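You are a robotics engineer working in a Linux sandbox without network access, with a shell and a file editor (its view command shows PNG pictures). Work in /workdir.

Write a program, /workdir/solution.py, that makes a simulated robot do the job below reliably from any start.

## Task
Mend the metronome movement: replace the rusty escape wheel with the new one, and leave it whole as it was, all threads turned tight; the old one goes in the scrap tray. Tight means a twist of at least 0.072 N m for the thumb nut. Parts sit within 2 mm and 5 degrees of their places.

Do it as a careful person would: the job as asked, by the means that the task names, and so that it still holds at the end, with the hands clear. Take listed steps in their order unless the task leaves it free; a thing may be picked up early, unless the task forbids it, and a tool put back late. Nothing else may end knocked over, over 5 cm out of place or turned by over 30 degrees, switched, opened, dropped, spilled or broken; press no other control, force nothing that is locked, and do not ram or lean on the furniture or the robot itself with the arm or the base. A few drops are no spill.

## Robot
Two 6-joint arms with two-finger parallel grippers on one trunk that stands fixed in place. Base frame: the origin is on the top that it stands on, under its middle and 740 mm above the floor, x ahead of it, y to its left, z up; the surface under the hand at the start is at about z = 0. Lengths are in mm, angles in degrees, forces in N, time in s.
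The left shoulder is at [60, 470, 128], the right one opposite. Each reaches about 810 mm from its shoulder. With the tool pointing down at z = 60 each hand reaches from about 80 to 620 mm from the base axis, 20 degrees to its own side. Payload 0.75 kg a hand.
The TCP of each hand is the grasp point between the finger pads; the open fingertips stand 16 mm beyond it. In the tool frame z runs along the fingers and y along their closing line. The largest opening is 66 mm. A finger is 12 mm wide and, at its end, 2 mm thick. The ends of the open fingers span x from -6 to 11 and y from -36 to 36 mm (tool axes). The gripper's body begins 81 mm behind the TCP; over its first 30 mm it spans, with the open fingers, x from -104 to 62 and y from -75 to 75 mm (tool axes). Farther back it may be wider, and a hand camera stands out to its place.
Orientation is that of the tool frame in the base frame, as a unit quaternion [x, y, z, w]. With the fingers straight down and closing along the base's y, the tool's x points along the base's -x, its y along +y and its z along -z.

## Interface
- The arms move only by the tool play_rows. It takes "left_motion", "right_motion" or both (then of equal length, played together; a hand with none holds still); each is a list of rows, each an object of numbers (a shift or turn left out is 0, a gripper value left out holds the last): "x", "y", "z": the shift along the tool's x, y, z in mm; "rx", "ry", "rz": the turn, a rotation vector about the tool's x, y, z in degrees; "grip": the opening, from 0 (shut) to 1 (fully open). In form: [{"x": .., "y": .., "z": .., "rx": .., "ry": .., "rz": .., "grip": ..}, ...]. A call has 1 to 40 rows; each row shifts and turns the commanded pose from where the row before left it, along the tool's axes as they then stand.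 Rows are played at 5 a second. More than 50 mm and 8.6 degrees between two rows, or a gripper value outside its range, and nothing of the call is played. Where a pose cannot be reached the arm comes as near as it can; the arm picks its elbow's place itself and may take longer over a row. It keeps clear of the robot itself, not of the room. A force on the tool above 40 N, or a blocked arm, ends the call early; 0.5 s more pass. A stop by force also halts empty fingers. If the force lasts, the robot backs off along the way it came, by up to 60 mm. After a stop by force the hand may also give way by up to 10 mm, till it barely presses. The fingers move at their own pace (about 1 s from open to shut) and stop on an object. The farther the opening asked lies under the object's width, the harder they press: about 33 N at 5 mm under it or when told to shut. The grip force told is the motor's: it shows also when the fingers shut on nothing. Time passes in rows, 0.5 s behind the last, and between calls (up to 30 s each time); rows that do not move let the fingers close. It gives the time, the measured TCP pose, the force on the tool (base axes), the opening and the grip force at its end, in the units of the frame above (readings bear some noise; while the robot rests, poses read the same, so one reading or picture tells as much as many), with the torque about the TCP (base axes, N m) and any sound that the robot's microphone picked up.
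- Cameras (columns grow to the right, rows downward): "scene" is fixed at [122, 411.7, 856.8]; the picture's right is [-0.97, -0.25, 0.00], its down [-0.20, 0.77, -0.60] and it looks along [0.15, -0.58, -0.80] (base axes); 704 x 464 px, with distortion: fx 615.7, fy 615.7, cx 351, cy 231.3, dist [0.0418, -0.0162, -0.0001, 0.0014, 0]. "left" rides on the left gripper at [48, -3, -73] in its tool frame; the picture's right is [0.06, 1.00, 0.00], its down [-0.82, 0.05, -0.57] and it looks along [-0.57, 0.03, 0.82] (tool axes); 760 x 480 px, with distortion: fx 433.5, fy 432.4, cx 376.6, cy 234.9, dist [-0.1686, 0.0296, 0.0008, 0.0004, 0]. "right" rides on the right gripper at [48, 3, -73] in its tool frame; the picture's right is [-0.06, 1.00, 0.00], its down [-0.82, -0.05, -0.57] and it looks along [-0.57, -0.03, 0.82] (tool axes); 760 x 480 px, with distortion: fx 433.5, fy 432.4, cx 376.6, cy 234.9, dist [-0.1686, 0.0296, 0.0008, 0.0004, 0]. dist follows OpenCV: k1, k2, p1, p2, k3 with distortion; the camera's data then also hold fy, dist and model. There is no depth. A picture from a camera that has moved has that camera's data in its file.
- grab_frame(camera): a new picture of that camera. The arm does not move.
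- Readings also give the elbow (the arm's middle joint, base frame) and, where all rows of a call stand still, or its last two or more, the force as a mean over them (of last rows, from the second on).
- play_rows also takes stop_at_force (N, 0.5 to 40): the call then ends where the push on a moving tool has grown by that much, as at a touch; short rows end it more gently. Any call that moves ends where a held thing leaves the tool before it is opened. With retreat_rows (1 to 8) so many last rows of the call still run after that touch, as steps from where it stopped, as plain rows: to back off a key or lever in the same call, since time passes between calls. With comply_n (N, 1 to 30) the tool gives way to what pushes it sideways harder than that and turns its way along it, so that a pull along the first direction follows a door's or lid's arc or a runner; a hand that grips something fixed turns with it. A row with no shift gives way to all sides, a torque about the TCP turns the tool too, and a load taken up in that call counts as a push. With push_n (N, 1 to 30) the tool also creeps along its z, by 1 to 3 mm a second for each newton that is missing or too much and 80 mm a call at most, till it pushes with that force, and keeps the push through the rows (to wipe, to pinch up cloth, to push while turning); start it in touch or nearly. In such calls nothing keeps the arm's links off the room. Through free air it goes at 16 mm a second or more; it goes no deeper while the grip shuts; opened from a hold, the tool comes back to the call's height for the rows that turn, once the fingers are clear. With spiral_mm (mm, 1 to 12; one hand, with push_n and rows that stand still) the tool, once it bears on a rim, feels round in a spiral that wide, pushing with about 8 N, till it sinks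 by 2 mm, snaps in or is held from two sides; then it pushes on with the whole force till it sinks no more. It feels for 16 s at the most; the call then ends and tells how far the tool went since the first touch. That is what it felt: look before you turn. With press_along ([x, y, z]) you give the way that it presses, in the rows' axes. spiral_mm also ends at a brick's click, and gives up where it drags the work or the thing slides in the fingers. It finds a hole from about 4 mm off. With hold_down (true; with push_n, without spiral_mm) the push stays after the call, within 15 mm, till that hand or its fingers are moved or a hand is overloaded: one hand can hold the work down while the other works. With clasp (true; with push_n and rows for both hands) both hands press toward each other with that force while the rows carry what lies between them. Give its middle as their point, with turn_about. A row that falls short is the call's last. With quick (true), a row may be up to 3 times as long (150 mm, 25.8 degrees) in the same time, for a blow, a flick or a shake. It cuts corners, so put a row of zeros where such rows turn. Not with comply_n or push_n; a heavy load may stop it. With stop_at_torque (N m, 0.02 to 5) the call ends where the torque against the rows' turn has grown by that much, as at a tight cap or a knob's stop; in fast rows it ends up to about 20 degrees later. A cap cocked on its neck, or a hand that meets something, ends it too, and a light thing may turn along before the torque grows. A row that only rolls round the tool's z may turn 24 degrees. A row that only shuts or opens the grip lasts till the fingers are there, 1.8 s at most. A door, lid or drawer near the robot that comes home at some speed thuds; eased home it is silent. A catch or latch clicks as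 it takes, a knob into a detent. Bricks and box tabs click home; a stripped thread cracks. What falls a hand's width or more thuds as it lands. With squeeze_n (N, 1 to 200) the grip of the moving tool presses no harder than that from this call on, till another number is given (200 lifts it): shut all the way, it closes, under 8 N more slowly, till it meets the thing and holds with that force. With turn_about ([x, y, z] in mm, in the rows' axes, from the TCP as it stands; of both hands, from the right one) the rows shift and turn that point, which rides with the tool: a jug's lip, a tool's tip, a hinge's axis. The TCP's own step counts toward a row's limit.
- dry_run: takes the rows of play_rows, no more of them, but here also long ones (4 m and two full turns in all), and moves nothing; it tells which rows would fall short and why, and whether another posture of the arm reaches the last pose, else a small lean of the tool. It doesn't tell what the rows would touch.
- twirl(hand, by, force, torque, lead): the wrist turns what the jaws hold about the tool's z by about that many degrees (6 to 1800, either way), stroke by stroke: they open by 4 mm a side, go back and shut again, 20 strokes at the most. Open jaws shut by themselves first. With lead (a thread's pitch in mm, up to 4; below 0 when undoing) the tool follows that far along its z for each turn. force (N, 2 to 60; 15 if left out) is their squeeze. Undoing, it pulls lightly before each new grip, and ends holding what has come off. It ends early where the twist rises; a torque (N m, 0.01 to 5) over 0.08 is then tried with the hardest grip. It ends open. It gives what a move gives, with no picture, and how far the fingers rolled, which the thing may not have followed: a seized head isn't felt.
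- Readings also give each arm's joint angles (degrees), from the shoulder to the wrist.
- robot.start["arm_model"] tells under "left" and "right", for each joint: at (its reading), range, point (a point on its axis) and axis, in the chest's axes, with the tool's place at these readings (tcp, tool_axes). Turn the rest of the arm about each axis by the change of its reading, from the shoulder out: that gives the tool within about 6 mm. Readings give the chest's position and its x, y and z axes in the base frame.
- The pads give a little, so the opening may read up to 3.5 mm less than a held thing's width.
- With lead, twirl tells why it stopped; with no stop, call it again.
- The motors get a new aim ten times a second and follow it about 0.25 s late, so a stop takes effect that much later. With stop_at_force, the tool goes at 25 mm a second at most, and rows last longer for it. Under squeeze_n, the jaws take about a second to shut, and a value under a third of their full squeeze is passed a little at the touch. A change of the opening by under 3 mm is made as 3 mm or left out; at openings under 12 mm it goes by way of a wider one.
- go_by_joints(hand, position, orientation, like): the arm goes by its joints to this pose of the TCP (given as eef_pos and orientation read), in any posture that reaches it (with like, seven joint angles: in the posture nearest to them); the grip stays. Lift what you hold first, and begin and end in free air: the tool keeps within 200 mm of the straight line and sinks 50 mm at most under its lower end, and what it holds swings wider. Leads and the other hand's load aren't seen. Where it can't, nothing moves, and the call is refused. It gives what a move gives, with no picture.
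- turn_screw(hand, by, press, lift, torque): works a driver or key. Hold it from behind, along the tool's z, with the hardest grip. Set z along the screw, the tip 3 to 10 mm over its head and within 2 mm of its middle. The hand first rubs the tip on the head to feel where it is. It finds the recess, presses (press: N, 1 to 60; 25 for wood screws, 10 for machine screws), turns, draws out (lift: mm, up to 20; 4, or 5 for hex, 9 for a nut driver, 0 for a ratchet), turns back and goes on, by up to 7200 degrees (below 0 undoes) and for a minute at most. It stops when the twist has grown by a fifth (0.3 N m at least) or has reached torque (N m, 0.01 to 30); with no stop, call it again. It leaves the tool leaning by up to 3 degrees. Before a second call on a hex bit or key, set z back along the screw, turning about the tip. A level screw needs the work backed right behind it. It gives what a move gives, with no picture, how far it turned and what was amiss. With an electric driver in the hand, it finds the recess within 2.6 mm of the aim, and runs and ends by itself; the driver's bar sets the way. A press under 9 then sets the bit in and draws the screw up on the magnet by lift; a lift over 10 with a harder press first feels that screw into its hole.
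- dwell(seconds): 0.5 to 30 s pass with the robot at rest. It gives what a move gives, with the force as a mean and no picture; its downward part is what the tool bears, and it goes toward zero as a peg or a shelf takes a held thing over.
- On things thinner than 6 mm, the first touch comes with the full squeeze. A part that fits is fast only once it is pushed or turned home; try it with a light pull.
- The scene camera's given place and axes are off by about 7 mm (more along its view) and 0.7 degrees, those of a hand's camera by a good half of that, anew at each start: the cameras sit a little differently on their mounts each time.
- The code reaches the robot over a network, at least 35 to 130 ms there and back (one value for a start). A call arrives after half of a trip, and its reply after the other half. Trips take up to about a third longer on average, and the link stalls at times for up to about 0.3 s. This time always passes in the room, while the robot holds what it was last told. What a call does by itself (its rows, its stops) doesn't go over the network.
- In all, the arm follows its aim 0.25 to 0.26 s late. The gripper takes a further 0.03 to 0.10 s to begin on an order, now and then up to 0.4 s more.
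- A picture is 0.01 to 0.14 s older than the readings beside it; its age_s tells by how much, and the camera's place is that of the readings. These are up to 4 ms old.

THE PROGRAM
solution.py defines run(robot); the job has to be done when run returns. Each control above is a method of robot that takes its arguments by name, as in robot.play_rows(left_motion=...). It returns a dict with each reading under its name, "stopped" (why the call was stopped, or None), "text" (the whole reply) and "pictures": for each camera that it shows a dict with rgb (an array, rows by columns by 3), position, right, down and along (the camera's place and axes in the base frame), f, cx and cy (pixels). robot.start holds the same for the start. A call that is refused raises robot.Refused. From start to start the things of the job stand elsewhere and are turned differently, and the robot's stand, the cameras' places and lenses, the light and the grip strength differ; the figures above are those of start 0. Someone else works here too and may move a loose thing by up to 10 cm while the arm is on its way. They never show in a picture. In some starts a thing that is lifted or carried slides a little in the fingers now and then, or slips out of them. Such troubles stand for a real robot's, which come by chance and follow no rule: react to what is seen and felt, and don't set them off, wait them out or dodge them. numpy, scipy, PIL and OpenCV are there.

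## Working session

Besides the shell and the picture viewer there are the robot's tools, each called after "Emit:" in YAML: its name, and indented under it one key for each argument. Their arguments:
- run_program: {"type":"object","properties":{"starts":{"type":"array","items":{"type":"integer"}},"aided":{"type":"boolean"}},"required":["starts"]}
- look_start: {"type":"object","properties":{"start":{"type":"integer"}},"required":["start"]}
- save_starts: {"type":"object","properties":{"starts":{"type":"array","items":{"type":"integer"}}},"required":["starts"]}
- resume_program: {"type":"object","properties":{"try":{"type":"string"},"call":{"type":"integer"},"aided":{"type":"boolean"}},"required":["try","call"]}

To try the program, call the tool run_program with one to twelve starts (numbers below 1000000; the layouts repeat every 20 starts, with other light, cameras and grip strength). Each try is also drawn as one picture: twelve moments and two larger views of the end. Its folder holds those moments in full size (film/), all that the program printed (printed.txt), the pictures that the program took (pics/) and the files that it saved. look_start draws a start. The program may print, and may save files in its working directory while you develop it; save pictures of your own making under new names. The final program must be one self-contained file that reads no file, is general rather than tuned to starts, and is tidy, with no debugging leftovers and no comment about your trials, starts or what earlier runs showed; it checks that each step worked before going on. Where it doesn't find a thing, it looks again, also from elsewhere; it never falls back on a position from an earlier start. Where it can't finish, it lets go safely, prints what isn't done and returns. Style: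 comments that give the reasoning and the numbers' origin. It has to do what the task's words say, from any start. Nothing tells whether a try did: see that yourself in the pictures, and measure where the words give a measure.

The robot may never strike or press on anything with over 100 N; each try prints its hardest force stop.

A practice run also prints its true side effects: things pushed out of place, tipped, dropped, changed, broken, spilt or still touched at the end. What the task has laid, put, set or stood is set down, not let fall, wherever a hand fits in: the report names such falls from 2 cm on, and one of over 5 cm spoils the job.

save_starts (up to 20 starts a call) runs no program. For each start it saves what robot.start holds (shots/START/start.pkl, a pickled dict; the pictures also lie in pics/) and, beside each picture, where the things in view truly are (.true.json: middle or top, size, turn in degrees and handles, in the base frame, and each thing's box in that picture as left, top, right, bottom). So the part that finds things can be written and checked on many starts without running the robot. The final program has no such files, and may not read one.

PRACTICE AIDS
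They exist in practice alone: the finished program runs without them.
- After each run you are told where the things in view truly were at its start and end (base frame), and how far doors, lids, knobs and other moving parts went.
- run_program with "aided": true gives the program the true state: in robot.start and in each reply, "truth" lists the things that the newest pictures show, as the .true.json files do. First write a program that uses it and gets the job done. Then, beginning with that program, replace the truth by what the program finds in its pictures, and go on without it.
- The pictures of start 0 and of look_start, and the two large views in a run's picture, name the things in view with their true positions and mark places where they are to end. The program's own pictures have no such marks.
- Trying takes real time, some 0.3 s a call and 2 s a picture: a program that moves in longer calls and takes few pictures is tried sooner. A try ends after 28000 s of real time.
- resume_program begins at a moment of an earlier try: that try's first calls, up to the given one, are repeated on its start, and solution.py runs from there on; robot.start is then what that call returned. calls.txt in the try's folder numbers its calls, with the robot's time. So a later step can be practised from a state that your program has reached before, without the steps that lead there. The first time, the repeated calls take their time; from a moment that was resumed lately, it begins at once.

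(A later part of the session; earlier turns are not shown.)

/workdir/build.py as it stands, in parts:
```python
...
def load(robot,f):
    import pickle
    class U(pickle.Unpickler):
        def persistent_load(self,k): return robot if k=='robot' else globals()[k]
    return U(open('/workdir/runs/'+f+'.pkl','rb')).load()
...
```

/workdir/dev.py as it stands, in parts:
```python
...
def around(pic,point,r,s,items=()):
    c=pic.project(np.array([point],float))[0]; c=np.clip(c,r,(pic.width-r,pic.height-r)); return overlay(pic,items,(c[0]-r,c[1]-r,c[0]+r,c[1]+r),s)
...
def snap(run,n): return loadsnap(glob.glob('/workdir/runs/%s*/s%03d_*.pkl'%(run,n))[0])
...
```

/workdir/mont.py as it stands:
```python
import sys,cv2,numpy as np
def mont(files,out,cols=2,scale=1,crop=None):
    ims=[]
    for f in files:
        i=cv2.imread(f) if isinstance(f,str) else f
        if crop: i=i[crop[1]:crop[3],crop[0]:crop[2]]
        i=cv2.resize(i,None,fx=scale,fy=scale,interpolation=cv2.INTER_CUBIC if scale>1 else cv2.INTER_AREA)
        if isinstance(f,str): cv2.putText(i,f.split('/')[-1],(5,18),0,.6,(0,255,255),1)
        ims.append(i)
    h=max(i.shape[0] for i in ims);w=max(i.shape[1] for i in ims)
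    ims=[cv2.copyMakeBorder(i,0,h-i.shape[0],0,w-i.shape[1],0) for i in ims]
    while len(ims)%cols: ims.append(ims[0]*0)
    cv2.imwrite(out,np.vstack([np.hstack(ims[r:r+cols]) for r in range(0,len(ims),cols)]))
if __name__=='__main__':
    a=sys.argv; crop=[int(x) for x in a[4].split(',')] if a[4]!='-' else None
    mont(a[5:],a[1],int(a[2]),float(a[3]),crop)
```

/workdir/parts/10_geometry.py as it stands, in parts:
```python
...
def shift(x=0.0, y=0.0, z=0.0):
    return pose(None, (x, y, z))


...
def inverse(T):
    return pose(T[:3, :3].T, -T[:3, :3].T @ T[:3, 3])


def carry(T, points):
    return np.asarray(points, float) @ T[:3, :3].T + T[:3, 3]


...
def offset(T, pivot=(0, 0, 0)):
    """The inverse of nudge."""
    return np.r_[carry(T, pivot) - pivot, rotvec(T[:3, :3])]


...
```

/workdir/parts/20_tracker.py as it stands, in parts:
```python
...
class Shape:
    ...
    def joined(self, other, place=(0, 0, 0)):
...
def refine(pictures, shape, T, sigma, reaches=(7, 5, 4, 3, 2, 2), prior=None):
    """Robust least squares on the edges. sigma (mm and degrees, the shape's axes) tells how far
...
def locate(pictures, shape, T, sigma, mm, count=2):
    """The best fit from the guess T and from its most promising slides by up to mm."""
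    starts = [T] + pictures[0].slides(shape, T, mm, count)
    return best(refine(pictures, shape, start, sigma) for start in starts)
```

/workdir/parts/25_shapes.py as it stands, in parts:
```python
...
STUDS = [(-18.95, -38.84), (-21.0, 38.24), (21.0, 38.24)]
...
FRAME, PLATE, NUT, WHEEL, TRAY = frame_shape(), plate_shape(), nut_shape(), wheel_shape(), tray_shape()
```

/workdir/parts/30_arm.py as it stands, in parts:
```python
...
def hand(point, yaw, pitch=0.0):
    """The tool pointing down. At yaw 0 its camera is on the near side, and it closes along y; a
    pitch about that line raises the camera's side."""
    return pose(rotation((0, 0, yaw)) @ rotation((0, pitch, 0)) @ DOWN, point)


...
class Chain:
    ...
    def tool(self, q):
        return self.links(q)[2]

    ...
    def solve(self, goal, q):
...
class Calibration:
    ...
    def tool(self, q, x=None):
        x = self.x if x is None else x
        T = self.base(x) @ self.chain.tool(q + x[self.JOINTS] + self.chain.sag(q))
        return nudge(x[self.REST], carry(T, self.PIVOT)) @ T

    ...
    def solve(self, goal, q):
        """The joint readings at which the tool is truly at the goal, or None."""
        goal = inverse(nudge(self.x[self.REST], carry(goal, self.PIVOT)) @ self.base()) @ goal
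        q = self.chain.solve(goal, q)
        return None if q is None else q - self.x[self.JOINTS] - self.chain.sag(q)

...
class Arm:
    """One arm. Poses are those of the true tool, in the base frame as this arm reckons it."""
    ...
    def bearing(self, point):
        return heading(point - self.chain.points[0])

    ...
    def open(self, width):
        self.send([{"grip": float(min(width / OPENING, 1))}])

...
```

View /workdir/runs/027_start4/film.png

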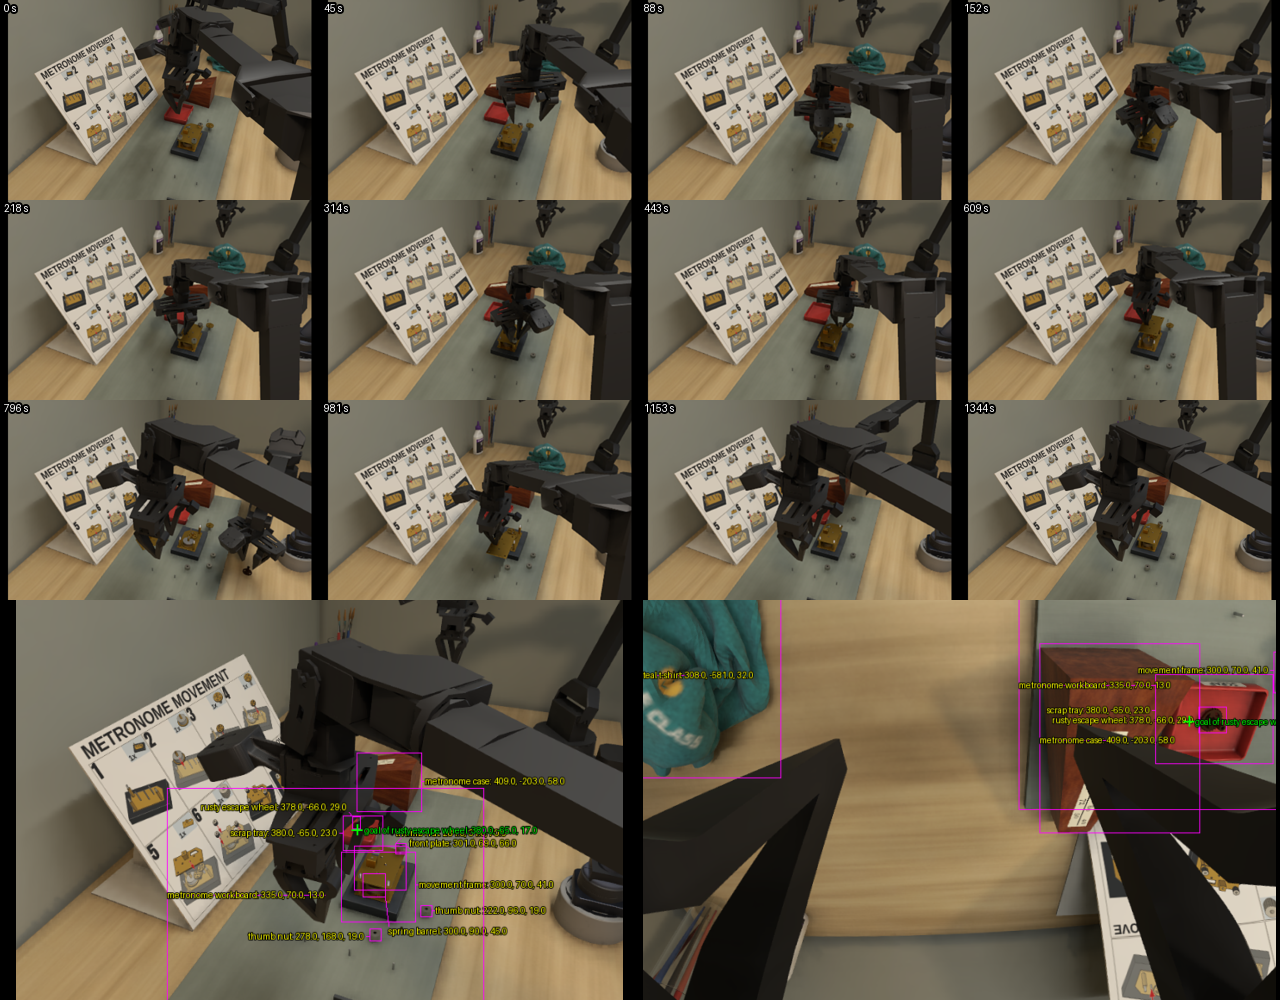

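```bash
cd /workdir && ./lg 027 200 | awk '/CHECKPOINT refit_0_1/{f=1} f' | grep -v "^examine " | head -70; ./lg 027 200 | grep -B12 -A3 "held thing left" | cut -c1-150 | head -40
```

```text
CHECKPOINT refit_0_1 t 1009.6
snap 122 examine
snap 123 examine
examined thumb nut 1 0.869 136 [232.91 140.09  12.27] 1.001 2.209
roomiest thumb nut 1 65 (np.float64(9.287743884606613), 10)
snap 124 pick
pick thumb nut 1 0.74 68 [-0.02 -0.16  0.04  0.01  0.01 -0.  ]
snap 125 pick
pick thumb nut 1 0.592 68 [-0.09 -0.28  0.03  0.05  0.   -0.  ]
settle 0 [-0.06  0.24 -0.53 -0.01  0.15  0.15]
snap 126 held
hold thumb nut 1 13.9 tight 0.644 39 [ 0.68  0.05  0.05  0.   -0.01 -0.  ] wide 0.645 [ 0.49  0.03  0.33 -0.33  0.39 -0.  ]
snap 127 m
hold thumb nut 1 13.9 tight 0.61 39 [ 0.51 -0.05  0.01  0.    0.02  0.  ] wide 0.613 [ 0.71 -0.07 -0.28 -0.32  0.22  0.  ]
sight 0.691 404 sigma [1.44 1.4  1.   0.5  0.5  1.11] moved [ 0.96 -0.37  0.23  0.93  1.35 -0.19]
snap 128 m
hold thumb nut 1 13.9 tight 0.619 39 [ 0.55  0.01 -0.02 -0.01  0.02  0.  ] wide 0.633 [ 0.78 -0.06 -0.41 -0.66  0.34 -0.  ]
sight 0.689 398 sigma [1.  1.  1.  0.5 0.5 0.5] moved [-0.17 -0.22  0.37  0.75  0.91 -0.05]
settle 11 [-0.1   0.14 -1.04 -0.18  0.04 -0.1 ]
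hover thumb nut 1 (0, 0) [  0.24  -0.41   3.1   -0.17  -0.07 100.82]
sink 6.593 0.0 4.587
sink 2.006 0.0 0.076
sink 1.93 2.0 -0.013
sink 1.943 4.0 2.091
sink 3.852 0.0 -0.253
sink 4.105 2.0 0.193
rest thumb nut 1 [  1.27  -3.03   5.4    0.16  -0.13 100.83]
turn thumb nut 1 163.403 -162.614 True w 13.6 10.5 [-0.19, -0.03, 0.0]
snap 129 m
sight 0.665 408 sigma [1.   1.   1.   0.5  0.5  0.62] moved [ 0.12  0.14 -0.12  0.95  0.58 -0.11]
gauge thumb nut 1 0.137 68 [ 0.02 -0.    4.58  0.   -0.   -0.  ]
TROUBLE thumb nut 1 is not on its pin
STEP refit thumb nut 1 2 t 1084.2
CHECKPOINT refit_0_2 t 1084.2
snap 130 examine
snap 131 examine
examined thumb nut 1 0.453 95 [289.07  41.29  68.86] 92.198 61.366
snap 132 tour
snap 133 examine
snap 134 examine
examined thumb nut 1 0.517 100 [ 337.84 -263.99   11.08] 90.295 40.271
snap 135 examine
snap 136 examine
examined thumb nut 1 0.735 136 [268.9  -80.68  12.49] 0.045 0.002
snap 137 tour
movement? [324.  88.  13.] 0.708 932 [311.82  63.32  -0.97]
snap 138 m
sight 0.837 608 sigma [1.28 1.24 1.   0.5  0.5  0.5 ] moved [-0.96  0.    0.32 -0.3   0.74 -0.29]
snap 139 examine
snap 140 examine
examined thumb nut 1 0.714 136 [268.67 -87.02  12.63] 0.049 0.001
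roomiest thumb nut 1 64 (np.float64(9.680923571313336), 10)
snap 141 pick
pick thumb nut 1 0.81 68 [-0.21  0.39  0.04  0.04  0.   -0.  ]
snap 142 pick
pick thumb nut 1 0.768 68 [-0.06 -0.12  0.03  0.02  0.01 -0.  ]
settle 1 [-0.57  0.03 -0.15 -0.07  0.21  0.2 ]
snap 143 held
hold thumb nut 1 13.3 tight 0.803 38 [ 0.12 -0.23  0.02  0.02 -0.   -0.  ] wide 0.838 [ 0.07 -0.65  0.79  0.29  0.1  -0.  ]
snap 144 m
hold thumb nut 1 13.3 tight 0.602 38 [ 0.09 -0.45 -0.03 -0.01 -0.    0.  ] wide 0.694 [ 0.18  0.16 -0.92 -2.43  0.6   0.  ]
sight 0.808 202 sigma [1.  1.  1.  0.5 0.5 0.5] moved [-0.56  0.33 -0.18 -0.06 -0.62 -0.21]
snap 145 m
hold thumb nut 1 13.3 tight 0.624 36 [-0.03 -0.39 -0.04 -0.02 -0.02  0.  ] wide 0.72 [ 0.12  0.18 -0.92 -2.13  0.43  0.  ]
sight 0.787 184 sigma [1.  1.  1.  0.5 0.5 0.5] moved [ 0.08 -0.19 -0.26 -0.07  0.99 -0.16]
settle 11 [ 0.55 -0.22  1.27  0.15  0.2  -0.04]
hover thumb nut 1 (0, 0) [ -0.35   0.36   0.74  -0.37  -0.18 138.77]
sink 4.23 0.0 1.597
sink 2.633 2.0 3.485
sink 3.149 0.0 0.0
hold the rusty wheel 22.0 tight 0.644 231 [-0.15  0.21  0.14 -0.11 -0.05  0.05] wide 0.655 [-0.25  0.47  0.65 -0.02 -0.44  0.14]
snap 73 m
hold the rusty wheel 22.0 tight 0.615 230 [-0.14  0.31  0.14 -0.25 -0.06  0.05] wide 0.658 [-0.23  0.46  0.61 -2.26 -0.84 -0.08]
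sight 0.77 304 sigma [1.09 1.09 1.   0.5  0.5  1.02] moved [-0.03  0.14  0.02 -0.05 -0.   -0.05]
snap 74 tour
hold the rusty wheel 22.0 tight 0.608 230 [-0.18  0.3   0.16 -0.24 -0.11 -0.14] wide 0.656 [-0.27  0.5   0.67 -1.74 -0.81 -0.06]
snap 75 tour
hold the rusty wheel 22.0 tight 0.598 230 [-0.15  0.29  0.14 -0.23 -0.11 -0.1 ] wide 0.644 [-0.22  0.4   0.49 -2.03 -0.59 -0.14]
snap 76 tour
hold the rusty wheel 22.0 tight 0.602 230 [-0.19  0.32  0.14 -0.22 -0.07 -0.2 ] wide 0.651 [-0.25  0.45  0.56 -2.19 -0.64 -0.22]
snap 77 tour
hold the rusty wheel 21.7 tight 0.491 229 [-0.17  0.38  0.13 -0.16 -0.06 -0.18] wide 0.529 [-0.32  0.69  0.9  -1.1  -0.85 -0.08]
TROUBLE stopped in row 4 (left hand): the held thing left the tool; the commanded pose is now the measured one
STEP scrap 2 t 673.5
CHECKPOINT scrap_2 t 673.5
snap 78 examine
```

```bash
cd /workdir && cat > v.py <<'E'
from dev import *
ims=[]
for n in (127,128,129,130):
    p=snap('027',n)
    full=FRAME.joined(PLATE,(0,0,58))
    ims.append(around(p,carry(p.place,(*STUDS[0],65)),110,3))
    ims.append(around(p,carry(p.place,(*STUDS[0],65)),110,3,[(full,p.place)]))
cv2.imwrite('v.png',np.vstack([np.hstack(ims[0:6:2]),np.hstack(ims[1:6:2])]))
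E
python v.py
```

```text
(no output)
```

View /workdir/v.png

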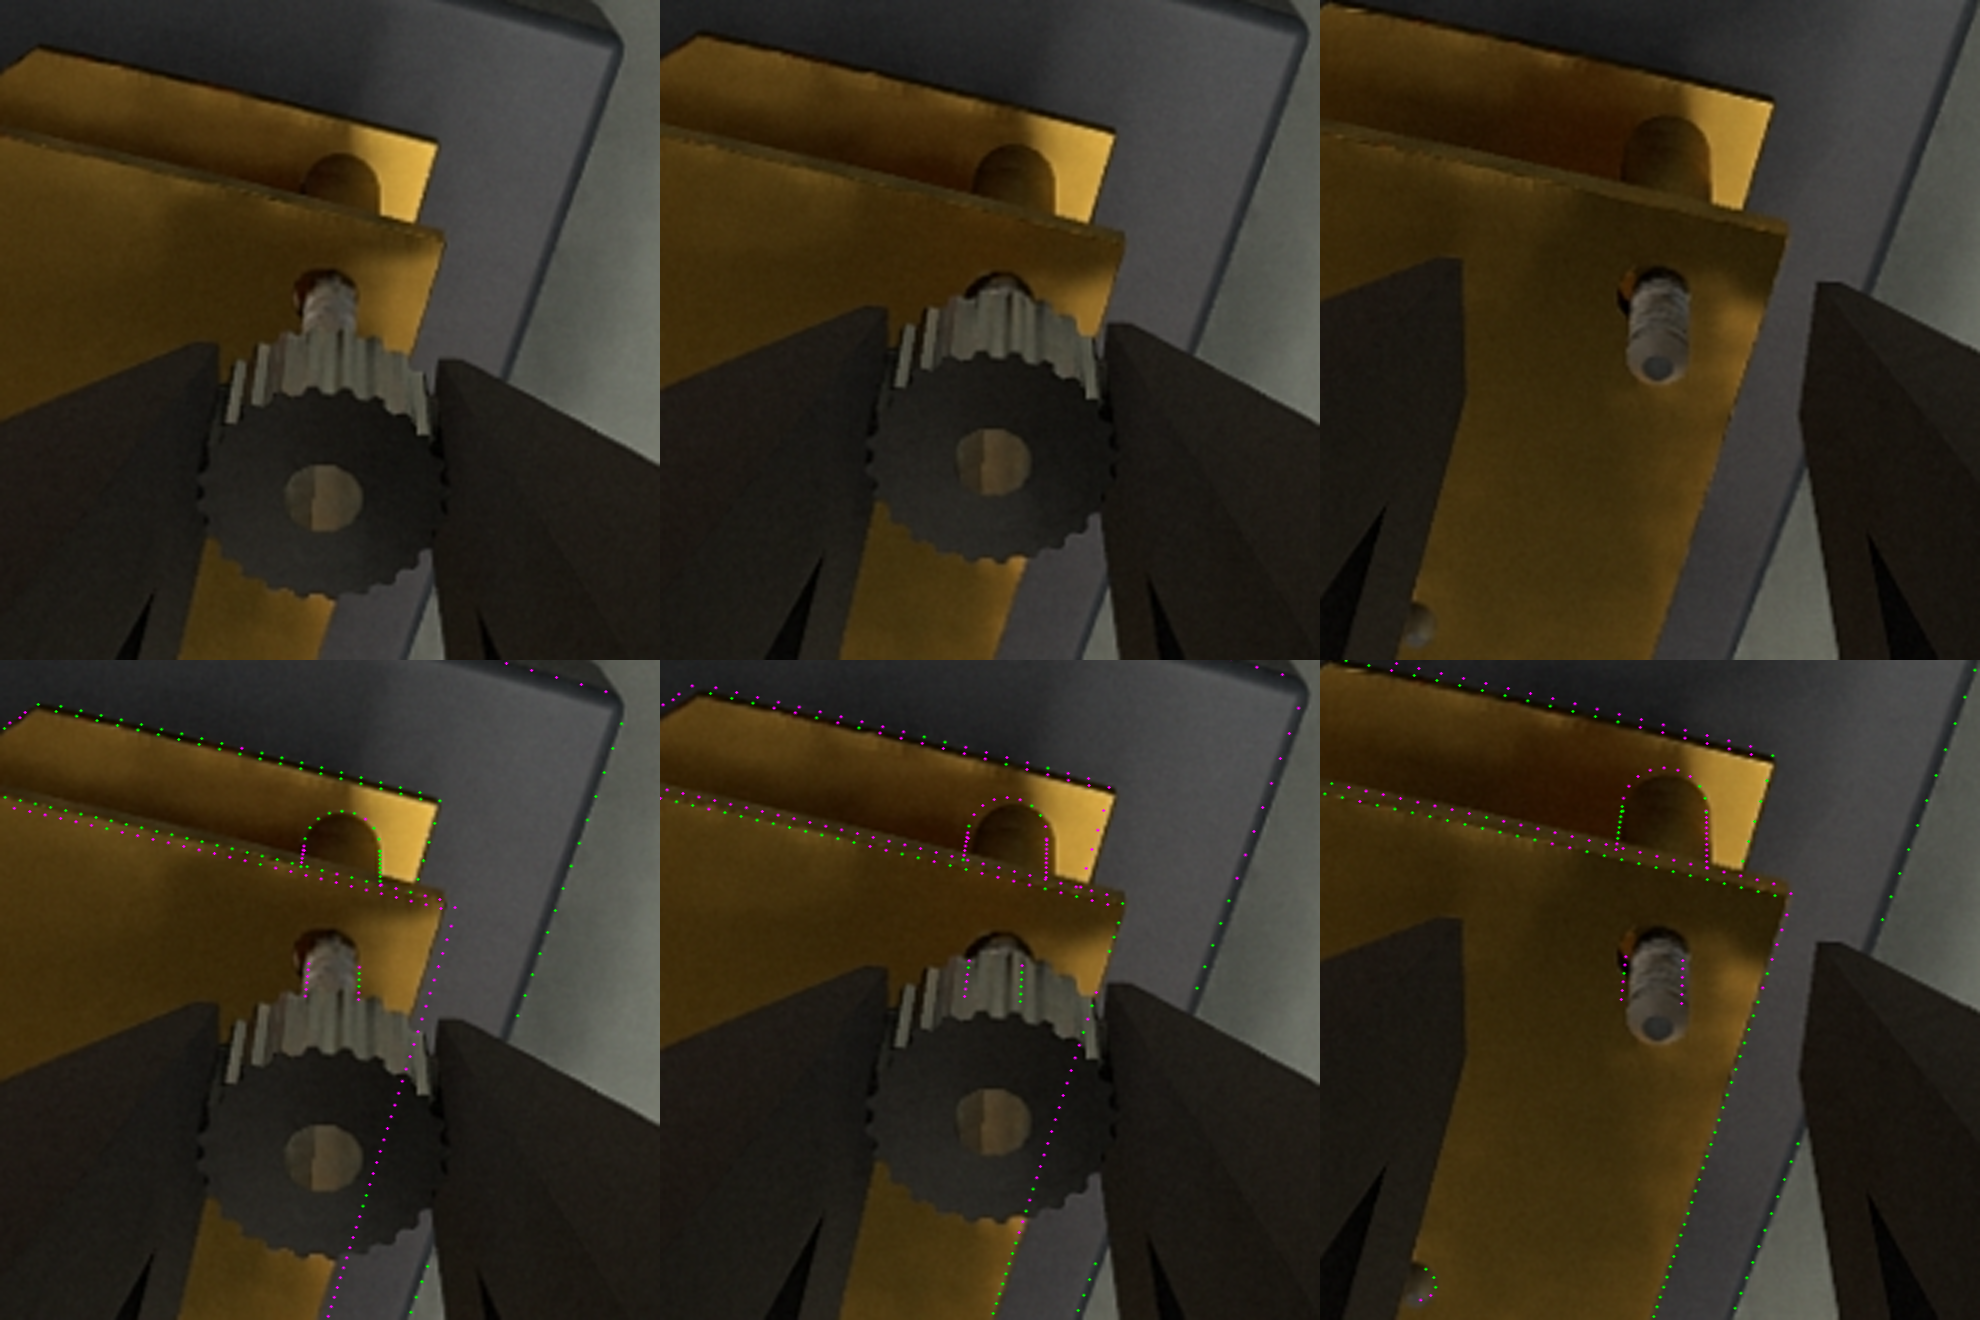

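```bash
cd /workdir && grep -n "held thing left" runs/027_start4/log.txt | head -3; awk '/CHECKPOINT scrap_1/{f=1} /CHECKPOINT scrap_2/{f=0} f' runs/027_start4/log.txt | grep -E "^play|^snap" | tail -32 | cut -c1-260; ls runs/027_start4 | grep -v pkl; cat > v.py <<'E'
from dev import *
ims=[]
for n in (72,74,76,77):
    p=snap('027',n)
    ims.append(around(p,carry(p.tool,(0,0,12)),100,2))
cv2.imwrite('v.png',np.hstack(ims))
E
python v.py
```

```text
562:play left 10 t 673.5 pos [238.21 115.84 200.01] w 0.0 ['heard: thud', 'stopped in row 4 (left hand): the held thing left the tool; the commanded pose is now the measured one']
563:TROUBLE stopped in row 4 (left hand): the held thing left the tool; the commanded pose is now the measured one
play left 10 t 626.5 pos [351.54 -36.63 158.75] w 66.0 
snap 68 examine
play left 24 t 632.1 pos [380.97 -18.56 168.31] w 66.0 
snap 69 examine
play left 12 t 635.6 pos [313.91  47.44 114.77] w 31.0 
play left 5 t 637.2 pos [314.82  47.4   87.56] w 31.0 
snap 70 m
play left 6 t 639.8 pos [314.56  47.96  75.34] w 31.0 
play left 3 t 641.1 pos [314.66  47.86  74.54] w 31.0 
play left 3 t 642.3 pos [314.63  48.    74.53] w 31.0 
play left 3 t 643.5 pos [314.54  48.08  74.34] w 31.0 
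play left 3 t 644.6 pos [314.63  47.89  74.3 ] w 31.0 
play left 3 t 645.8 pos [314.74  47.68  74.23] w 31.0 
play left 3 t 647.0 pos [314.56  48.17  72.72] w 31.0 
snap 71 m
play left 7 t 649.3 pos [314.48  47.59  64.33] w 31.0 
play left 1 t 650.5 pos [314.78  47.88  64.32] w 22.0 
snap 72 held
play left 9 t 653.1 pos [315.1   47.69  70.03] w 22.0 
play left 12 t 656.1 pos [314.71  47.96  81.22] w 22.0 
play left 11 t 658.9 pos [315.38  47.43  93.96] w 22.0 
snap 73 m
play left 5 t 660.9 pos [315.13  48.48 113.18] w 22.0 
play left 9 t 663.3 pos [255.89 159.29 200.39] w 22.0 
snap 74 tour
play left 7 t 665.7 pos [176.2  228.52 201.42] w 22.0 
snap 75 tour
play left 8 t 668.3 pos [272.32 248.86 198.79] w 22.0 
snap 76 tour
play left 10 t 671.2 pos [186.64 102.68 201.25] w 21.7 
snap 77 tour
play left 10 t 673.5 pos [238.21 115.84 200.01] w 0.0 ['heard: thud', 'stopped in row 4 (left hand): the held thing left the tool; the commanded pose is now the measured one']
calls.txt
film
film.png
log.txt
pics
printed.txt
solution.py
```

View /workdir/v.png

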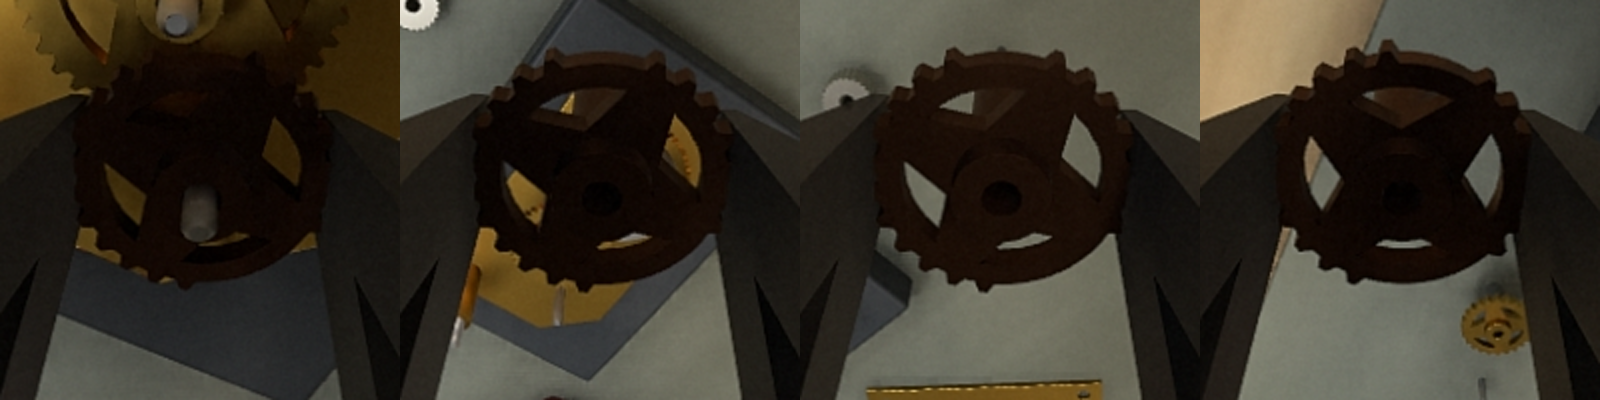

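```bash
cd /workdir && ./lg 027 100 | awk '/CHECKPOINT scrap_2/{f=1} /CHECKPOINT refit_5/{f=0} f' | grep -E "^snap|examined" | tr '\n' ';' | sed 's/snap //g' | cut -c1-900; ls runs/027_start4/film; cat > v.py <<'E'
from dev import *
import glob
fs=sorted(glob.glob('runs/027_start4/film/*'))[:12]
ims=[cv2.resize(cv2.imread(f)[140:270,290:480],None,fx=1.3,fy=1.3) for f in fs]
top=np.vstack([np.hstack(ims[:6]),np.hstack(ims[6:12])])
r=[]
for n in (103,104):
    p=snap('027',n); r.append(around(p,(386,-74,25),84,2))
r=np.hstack(r); r=np.pad(r,((0,0),(0,top.shape[1]-r.shape[1]),(0,0)))
cv2.imwrite('v.png',np.vstack([top,r]))
E
python v.py
```

```text
78 examine;79 examine;examined the rusty wheel 0.505 418 [285.07 150.8   15.71] 73.621 -12.588;80 tour;81 examine;82 examine;examined the rusty wheel 0.648 430 [128.5  109.49  22.59] 166.18 114.322;83 examine;84 examine;examined the scrap tray 0.663 660 [388.92 -65.38  12.1 ] 1.145 89.707;85 examine;86 examine;examined the rusty wheel 0.665 431 [128.48 109.13  22.73] 166.193 114.309;87 tour;88 m;89 m;90 m;91 m;92 m;93 examine;94 examine;examined the rusty wheel 0.581 630 [135.5  102.81 -16.63] 0.387 29.068;95 pick;96 pick;97 held;98 tray;99 examine;100 examine;examined the rusty wheel 0.579 632 [386.7  -74.48   2.05] 0.232 15.803;
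00_0s.png
01_45s.png
02_88s.png
03_152s.png
04_218s.png
05_314s.png
06_443s.png
07_609s.png
08_796s.png
09_981s.png
10_1153s.png
11_1344s.png
```

View /workdir/v.png

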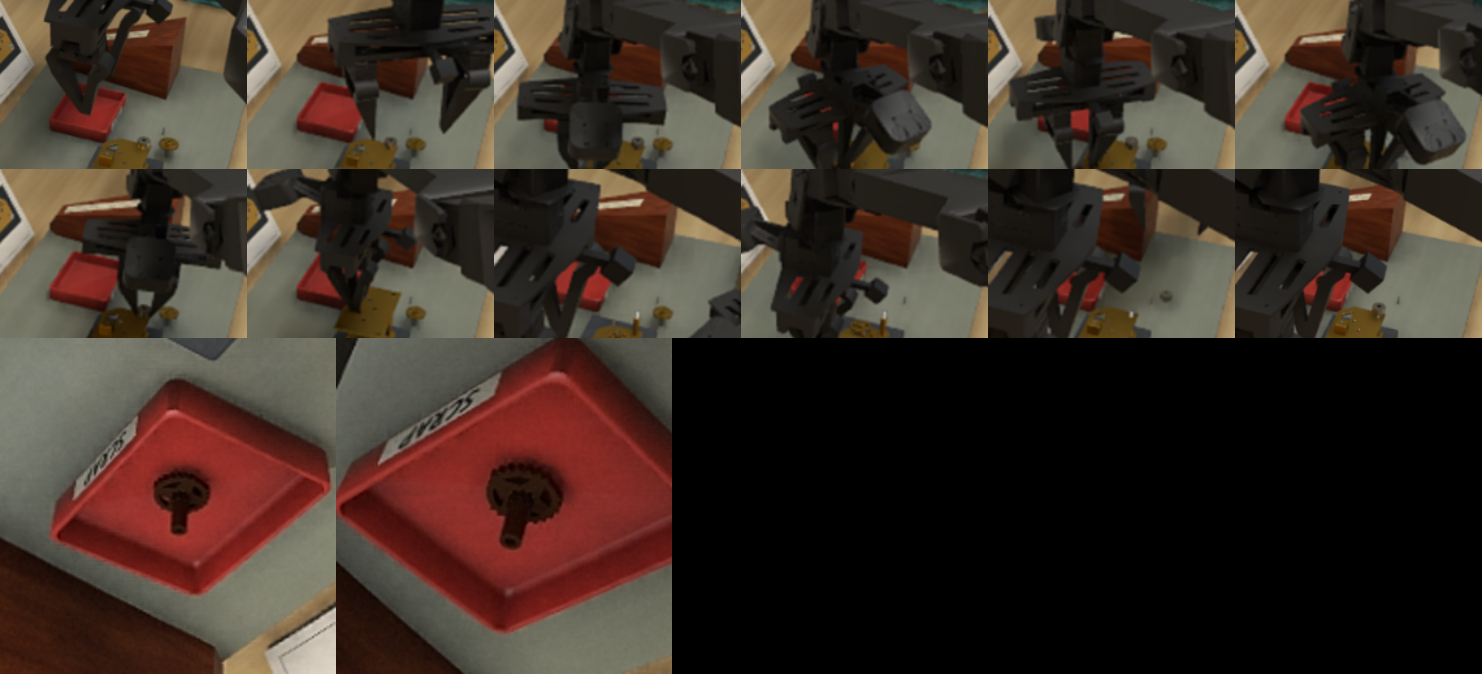

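```bash
cd /workdir && ./lg 027 130 | awk '/snap 145 m/{f=1} f' | grep -vE "^examine |^settle|^hold|^roomiest|CHECKP|^sight|^snap.*(examine|tour)" | sed -n 2,42p; cat > v.py <<'E'
from dev import *
r=[]
for n in (141,142,143,146,147):
    p=snap('027',n); r.append(around(p,carry(p.tool,(3,0,22)),70,2))
cv2.imwrite('v.png',np.hstack(r))
E
python v.py
```

```text
hover thumb nut 1 (0, 0) [ -0.35   0.36   0.74  -0.37  -0.18 138.77]
sink 4.23 0.0 1.597
sink 2.633 2.0 3.485
sink 3.149 0.0 0.0
sink 3.149 2.0 0.518
rest thumb nut 1 [ -0.69   1.01   4.13  -0.32   0.13 138.78]
turn thumb nut 1 -163.488 -163.23 True w 13.6 10.9 [-0.21, 0.16, 0.02]
snap 146 m
gauge thumb nut 1 0.25 68 [-0.06  0.01  3.54  0.    0.   -0.  ]
TROUBLE thumb nut 1 is not on its pin
STEP refit thumb nut 1 3 t 1217.1
examined thumb nut 1 0.72 136 [293.03  23.46  64.52] 0.176 -0.832
snap 149 m
gauge thumb nut 1 0.267 68 [ 0.    0.    5.59 -0.   -0.   -0.  ]
TROUBLE thumb nut 1 is not on its pin
STEP refit thumb nut 1 4 t 1249.7
examined thumb nut 1 0.718 136 [293.12  23.35  64.66] 0.198 -0.789
snap 152 m
gauge thumb nut 1 0.281 68 [-0.    0.    3.18 -0.   -0.   -0.  ]
TROUBLE thumb nut 1 is not on its pin
STEP refit thumb nut 1 5 t 1276.1
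examined thumb nut 1 0.744 136 [293.37  23.27  64.72] 0.217 -0.781
snap 155 m
gauge thumb nut 1 0.218 68 [-0.   -0.    2.98  0.    0.    0.  ]
TROUBLE thumb nut 1 is not on its pin
STEP refit thumb nut 1 6 t 1302.8
examined thumb nut 1 0.74 136 [293.39  23.15  64.57] 0.214 -0.861
snap 158 m
gauge thumb nut 1 0.255 68 [ 0.01  0.    5.66 -0.   -0.   -0.  ]
TROUBLE thumb nut 1 is not on its pin
```

View /workdir/v.png

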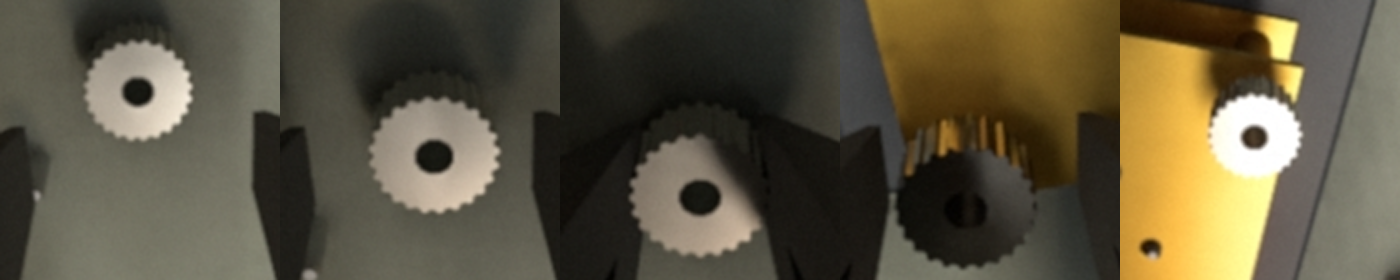

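```bash
cd /workdir && cat > v.py <<'E'
from dev import *
class R: pass
r=R(); r.start=pickle.load(open('shots/4/start.pkl','rb'))
for side in ('left','right'):
    a=Arm(r,side); print(side,a.chain.axes.round(2).tolist(), a.chain.at, a.chain.range.tolist())
    p=np.array([300,0,100.])
    for d in (0,100): print(a.solve(hand(p,a.bearing(p)+d)))
E
python v.py; grep -B3 -A1 "rest thumb nut 1" runs/027_start4/log.txt | grep play | tail -2
```

```text
left [[0.0, 0.0, -1.0], [0.77, 0.64, 0.0], [0.77, 0.64, 0.0], [-0.64, 0.77, -0.03], [0.77, 0.64, 0.0], [0.01, -0.01, 1.0]] [50.38  7.44 80.65 -0.01 92.81 50.1 ] [[-175.0, 175.0], [-104.0, 70.0], [2.0, 178.0], [-175.0, 175.0], [-105.0, 126.0], [-175.0, 175.0]]
[62.96 37.4  58.42  0.   84.2  -0.04]
[62.95 37.38 58.46  0.02 84.15 99.94]
right [[0.0, 0.0, 1.0], [-0.82, 0.58, 0.0], [-0.82, 0.58, 0.0], [0.56, 0.79, 0.24], [-0.82, 0.58, 0.0], [-0.01, -0.01, -1.0]] [ 54.6   31.2   44.79   0.07 105.06  54.28] [[-175.0, 175.0], [-104.0, 70.0], [2.0, 178.0], [-175.0, 175.0], [-105.0, 126.0], [-175.0, 175.0]]
[62.94 37.3  58.59  0.   84.12 -0.05]
[  62.94   37.28   58.64   -0.02   84.07 -100.04]
play right 6 t 1209.7 pos [290.58  21.3   82.81] w 13.3 
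play right 1 t 1210.9 pos [290.56  21.27  82.79] w 13.6 
```

```bash
cd /workdir && cat > v.py <<'E'
from dev import *
for n in (8,30,62,121,127,128,129,138,144,145,146,149,152):
    p=snap('027',n)
    T=p.place; own=list(p.blockers)
    if p.d['held']: own.append((NUT,p.tool@p.d['hold']))
    full=FRAME.joined(PLATE,(0,0,58))
    p.blockers=own+([(NUT,T@shift(*STUDS[0],64))] if n>145 else [])
    own=list(p.blockers)
    f=locate([p],full,T,(2,2,2,.5,.5,1),3)
    p.blockers=own+[(PLATE,f.T@shift(z=58))]
    a=refine([p],FRAME,f.T,(2,2,2,.5,.5,1),(4,3,2,2))
    p.blockers=own+[(FRAME,f.T)]
    b=refine([p],PLATE,a.T@shift(z=58),(1,1,.1,.1,.1,1),(5,4,3,2,2))
    sd=np.sqrt(np.diag(np.linalg.inv(a.info+np.diag(1/np.array((2,2,2,.5,.5,1))**2))))
    s=f"{n} all {f.share:.2f} {f.shown} {offset(inverse(T)@f.T,FRAME.pivot)} frame {a.share:.2f} {a.shown} {offset(inverse(T)@a.T,FRAME.pivot)} sd {sd[:3]} plate {b.share:.2f} {offset(inverse(a.T@shift(z=58))@b.T)[[0,1,2,5]]}"
    if n>145:
        p.blockers=own[:-1]; c=locate([p],NUT,a.T@shift(*STUDS[0],64),(2,2,.3,.1,.1,1),3); s+=f" nut {c.share:.2f} {offset(inverse(a.T@shift(*STUDS[0],64))@c.T)[:3]}"
    print(s)
E
python v.py
```

```text
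8 all 0.00 0 [0. 0. 0. 0. 0. 0.] frame 0.00 0 [0. 0. 0. 0. 0. 0.] sd [2. 2. 2.] plate 0.00 [0. 0. 0. 0.]
30 all 0.76 326 [ 0.09  0.12 -0.06 -0.05  0.01  0.05] frame 0.73 157 [-0.02  0.01 -0.14  0.12 -0.09  0.06] sd [0.27 0.13 0.28] plate 0.79 [ 0.08  0.15  0.   -0.05]
62 all 0.75 949 [-0.34 -0.27 -0.11 -0.18 -0.28 -0.12] frame 0.79 412 [-0.21 -0.22 -0.17 -0.17 -0.13 -0.06] sd [0.42 0.54 0.77] plate 0.72 [-0.16 -0.19  0.   -0.1 ]
121 all 0.75 329 [ 0.76 -0.66  0.22  0.18  0.23  0.05] frame 0.69 53 [ 0.99 -0.31 -0.93  0.36  0.32 -0.07] sd [0.19 0.41 0.44] plate 0.62 [0.21 0.03 0.02 0.18]
127 all 0.70 403 [ 0.97 -0.42  0.57  0.92  1.28 -0.17] frame 0.77 188 [ 0.32  0.07 -0.22  0.41  0.61 -0.  ] sd [0.13 0.15 0.26] plate 0.81 [ 0.64 -0.59  0.03  0.19]
128 all 0.71 396 [-0.17 -0.22  0.7   0.81  0.83 -0.05] frame 0.78 189 [-0.75  0.28  0.1   0.29  0.19  0.14] sd [0.13 0.14 0.25] plate 0.82 [ 0.55 -0.61  0.01  0.09]
129 all 0.68 433 [ 0.07  0.2  -0.12  0.68  0.53 -0.01] frame 0.75 201 [-0.45  0.49 -0.2   0.54 -0.19 -0.03] sd [0.12 0.17 0.31] plate 0.80 [ 0.51 -0.41  0.01  0.13]
138 all 0.84 609 [-0.97  0.01  0.74 -0.35  0.83 -0.3 ] frame 0.94 122 [-1.3   0.76  0.78 -0.3   0.47 -0.32] sd [0.17 0.3  0.39] plate 0.87 [ 0.41 -0.73 -0.01 -0.02]
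144 all 0.82 201 [-0.56  0.35  0.37 -0.13 -0.87 -0.19] frame 0.92 62 [-0.34  1.82  0.74 -0.24 -0.92 -0.15] sd [0.42 0.31 0.73] plate 0.93 [-0.13 -1.33 -0.02 -0.1 ]
145 all 0.79 184 [ 0.08 -0.2   0.26 -0.08  0.74 -0.16] frame 0.93 55 [-0.15  0.87 -0.05  0.03  0.7  -0.23] sd [0.48 0.42 0.81] plate 0.88 [ 0.15 -1.22  0.02  0.13]
146 all 0.79 195 [-0.06  0.23  1.14 -0.02  0.67 -0.2 ] frame 0.97 44 [-0.22  1.22  0.74  0.07  0.68 -0.17] sd [0.37 0.53 0.37] plate 0.79 [ 0.11 -1.11  0.06  0.25] nut 0.65 [-0.79 -0.16 -0.02]
149 all 0.80 205 [-0.08 -0.21  0.11  0.1   0.52  0.03] frame 0.91 63 [-0.04  0.85  0.42  0.13  0.51  0.03] sd [0.46 0.42 0.86] plate 0.90 [ 0.05 -0.99 -0.02 -0.15] nut 0.75 [-0.87 -0.07 -0.02]
152 all 0.80 194 [-0.07  0.26  0.23  0.2   0.41 -0.03] frame 0.92 62 [-0.07  1.16  0.41  0.25  0.39 -0.05] sd [0.55 0.53 1.19] plate 0.90 [ 0.06 -0.87 -0.01 -0.07] nut 0.76 [-0.93  0.08 -0.03]
```

```bash
cd /workdir && cat > v.py <<'E'
import json,glob
for s in range(20):
    d={}
    for f in glob.glob(f'shots/{s}/pics/*.true.json'):
        j=json.load(open(f)); j=j if isinstance(j,list) else j.get('things',j)
        for t in j: d[t['name']]=t
    if s==0: print(d['metronome case'])
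    g=lambda n:[round(v) for v in (d[n].get('middle') or d[n].get('top'))[:2]] if n in d else None
    print(s,'mov',g('movement frame'),'new',g('new wheel'),'tray',g('scrap tray'),'case',g('metronome case'),end=' | ' if s%2==0 else '\n')
E
python v.py
```

```text
{'name': 'metronome case', 'centre': [387.0, -292.0, 58.0], 'size': [195.0, 90.0, 90.0], 'yaw': 0.0, 'tilt': 0, 'foot_top_z': [13.0, 103.0], 'box': [-30, 11, 37, 222]}Traceback (most recent call last):
  File "/workdir/v.py", line 9, in <module>
    print(s,'mov',g('movement frame'),'new',g('new wheel'),'tray',g('scrap tray'),'case',g('metronome case'),end=' | ' if s%2==0 else '\n')
                  ~^^^^^^^^^^^^^^^^^^
  File "/workdir/v.py", line 8, in <lambda>
    g=lambda n:[round(v) for v in (d[n].get('middle') or d[n].get('top'))[:2]] if n in d else None
                                  ~~~~~~~~~~~~~~~~~~~~~~~~~~~~~~~~~~~~~~~^^^^
TypeError: 'NoneType' object is not subscriptable
```

```bash
cd /workdir && sed -i "s/d\[n\].get('middle')/d[n].get('centre')/; /s==0: print/d" v.py && python v.py
```

```text
0 mov [300, -30] new [181, -59] tray [380, -165] case [387, -292] | 1 mov [300, 70] new [180, -83] tray [380, -65] case [388, -192]
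2 mov [300, 70] new [215, -92] tray [385, -43] case [388, -192] | 3 mov [300, 20] new [237, -83] tray [380, -115] case [388, -242]
4 mov [300, 70] new [260, -23] tray [380, -65] case [388, -192] | 5 mov [300, 70] new [187, -89] tray [380, -65] case [388, -192]
6 mov [300, 70] new [173, -85] tray [380, -65] case [388, -192] | 7 mov [300, 70] new [201, -51] tray [380, -65] case [387, -192]
8 mov [300, 20] new [203, -86] tray [380, -115] case [387, -242] | 9 mov [300, 120] new [279, 31] tray [364, -12] case [387, -142]
10 mov [300, 20] new [241, -146] tray [405, 55] case [388, -242] | 11 mov [300, 20] new [283, -69] tray [380, -115] case [388, -242]
12 mov [300, 70] new [198, -85] tray [380, -65] case [388, -192] | 13 mov [300, 70] new [249, -49] tray [367, -69] case [388, -192]
14 mov [300, 70] new [198, -80] tray [380, -65] case [387, -192] | 15 mov [300, 70] new [211, -92] tray [380, -65] case [388, -192]
16 mov [300, 70] new [216, -46] tray [380, -65] case [388, -192] | 17 mov [300, -30] new [243, -151] tray [362, -159] case [388, -292]
18 mov [300, -30] new None tray [380, -165] case [387, -292] | 19 mov [300, 70] new [205, 33] tray [380, -65] case [387, -192]
```

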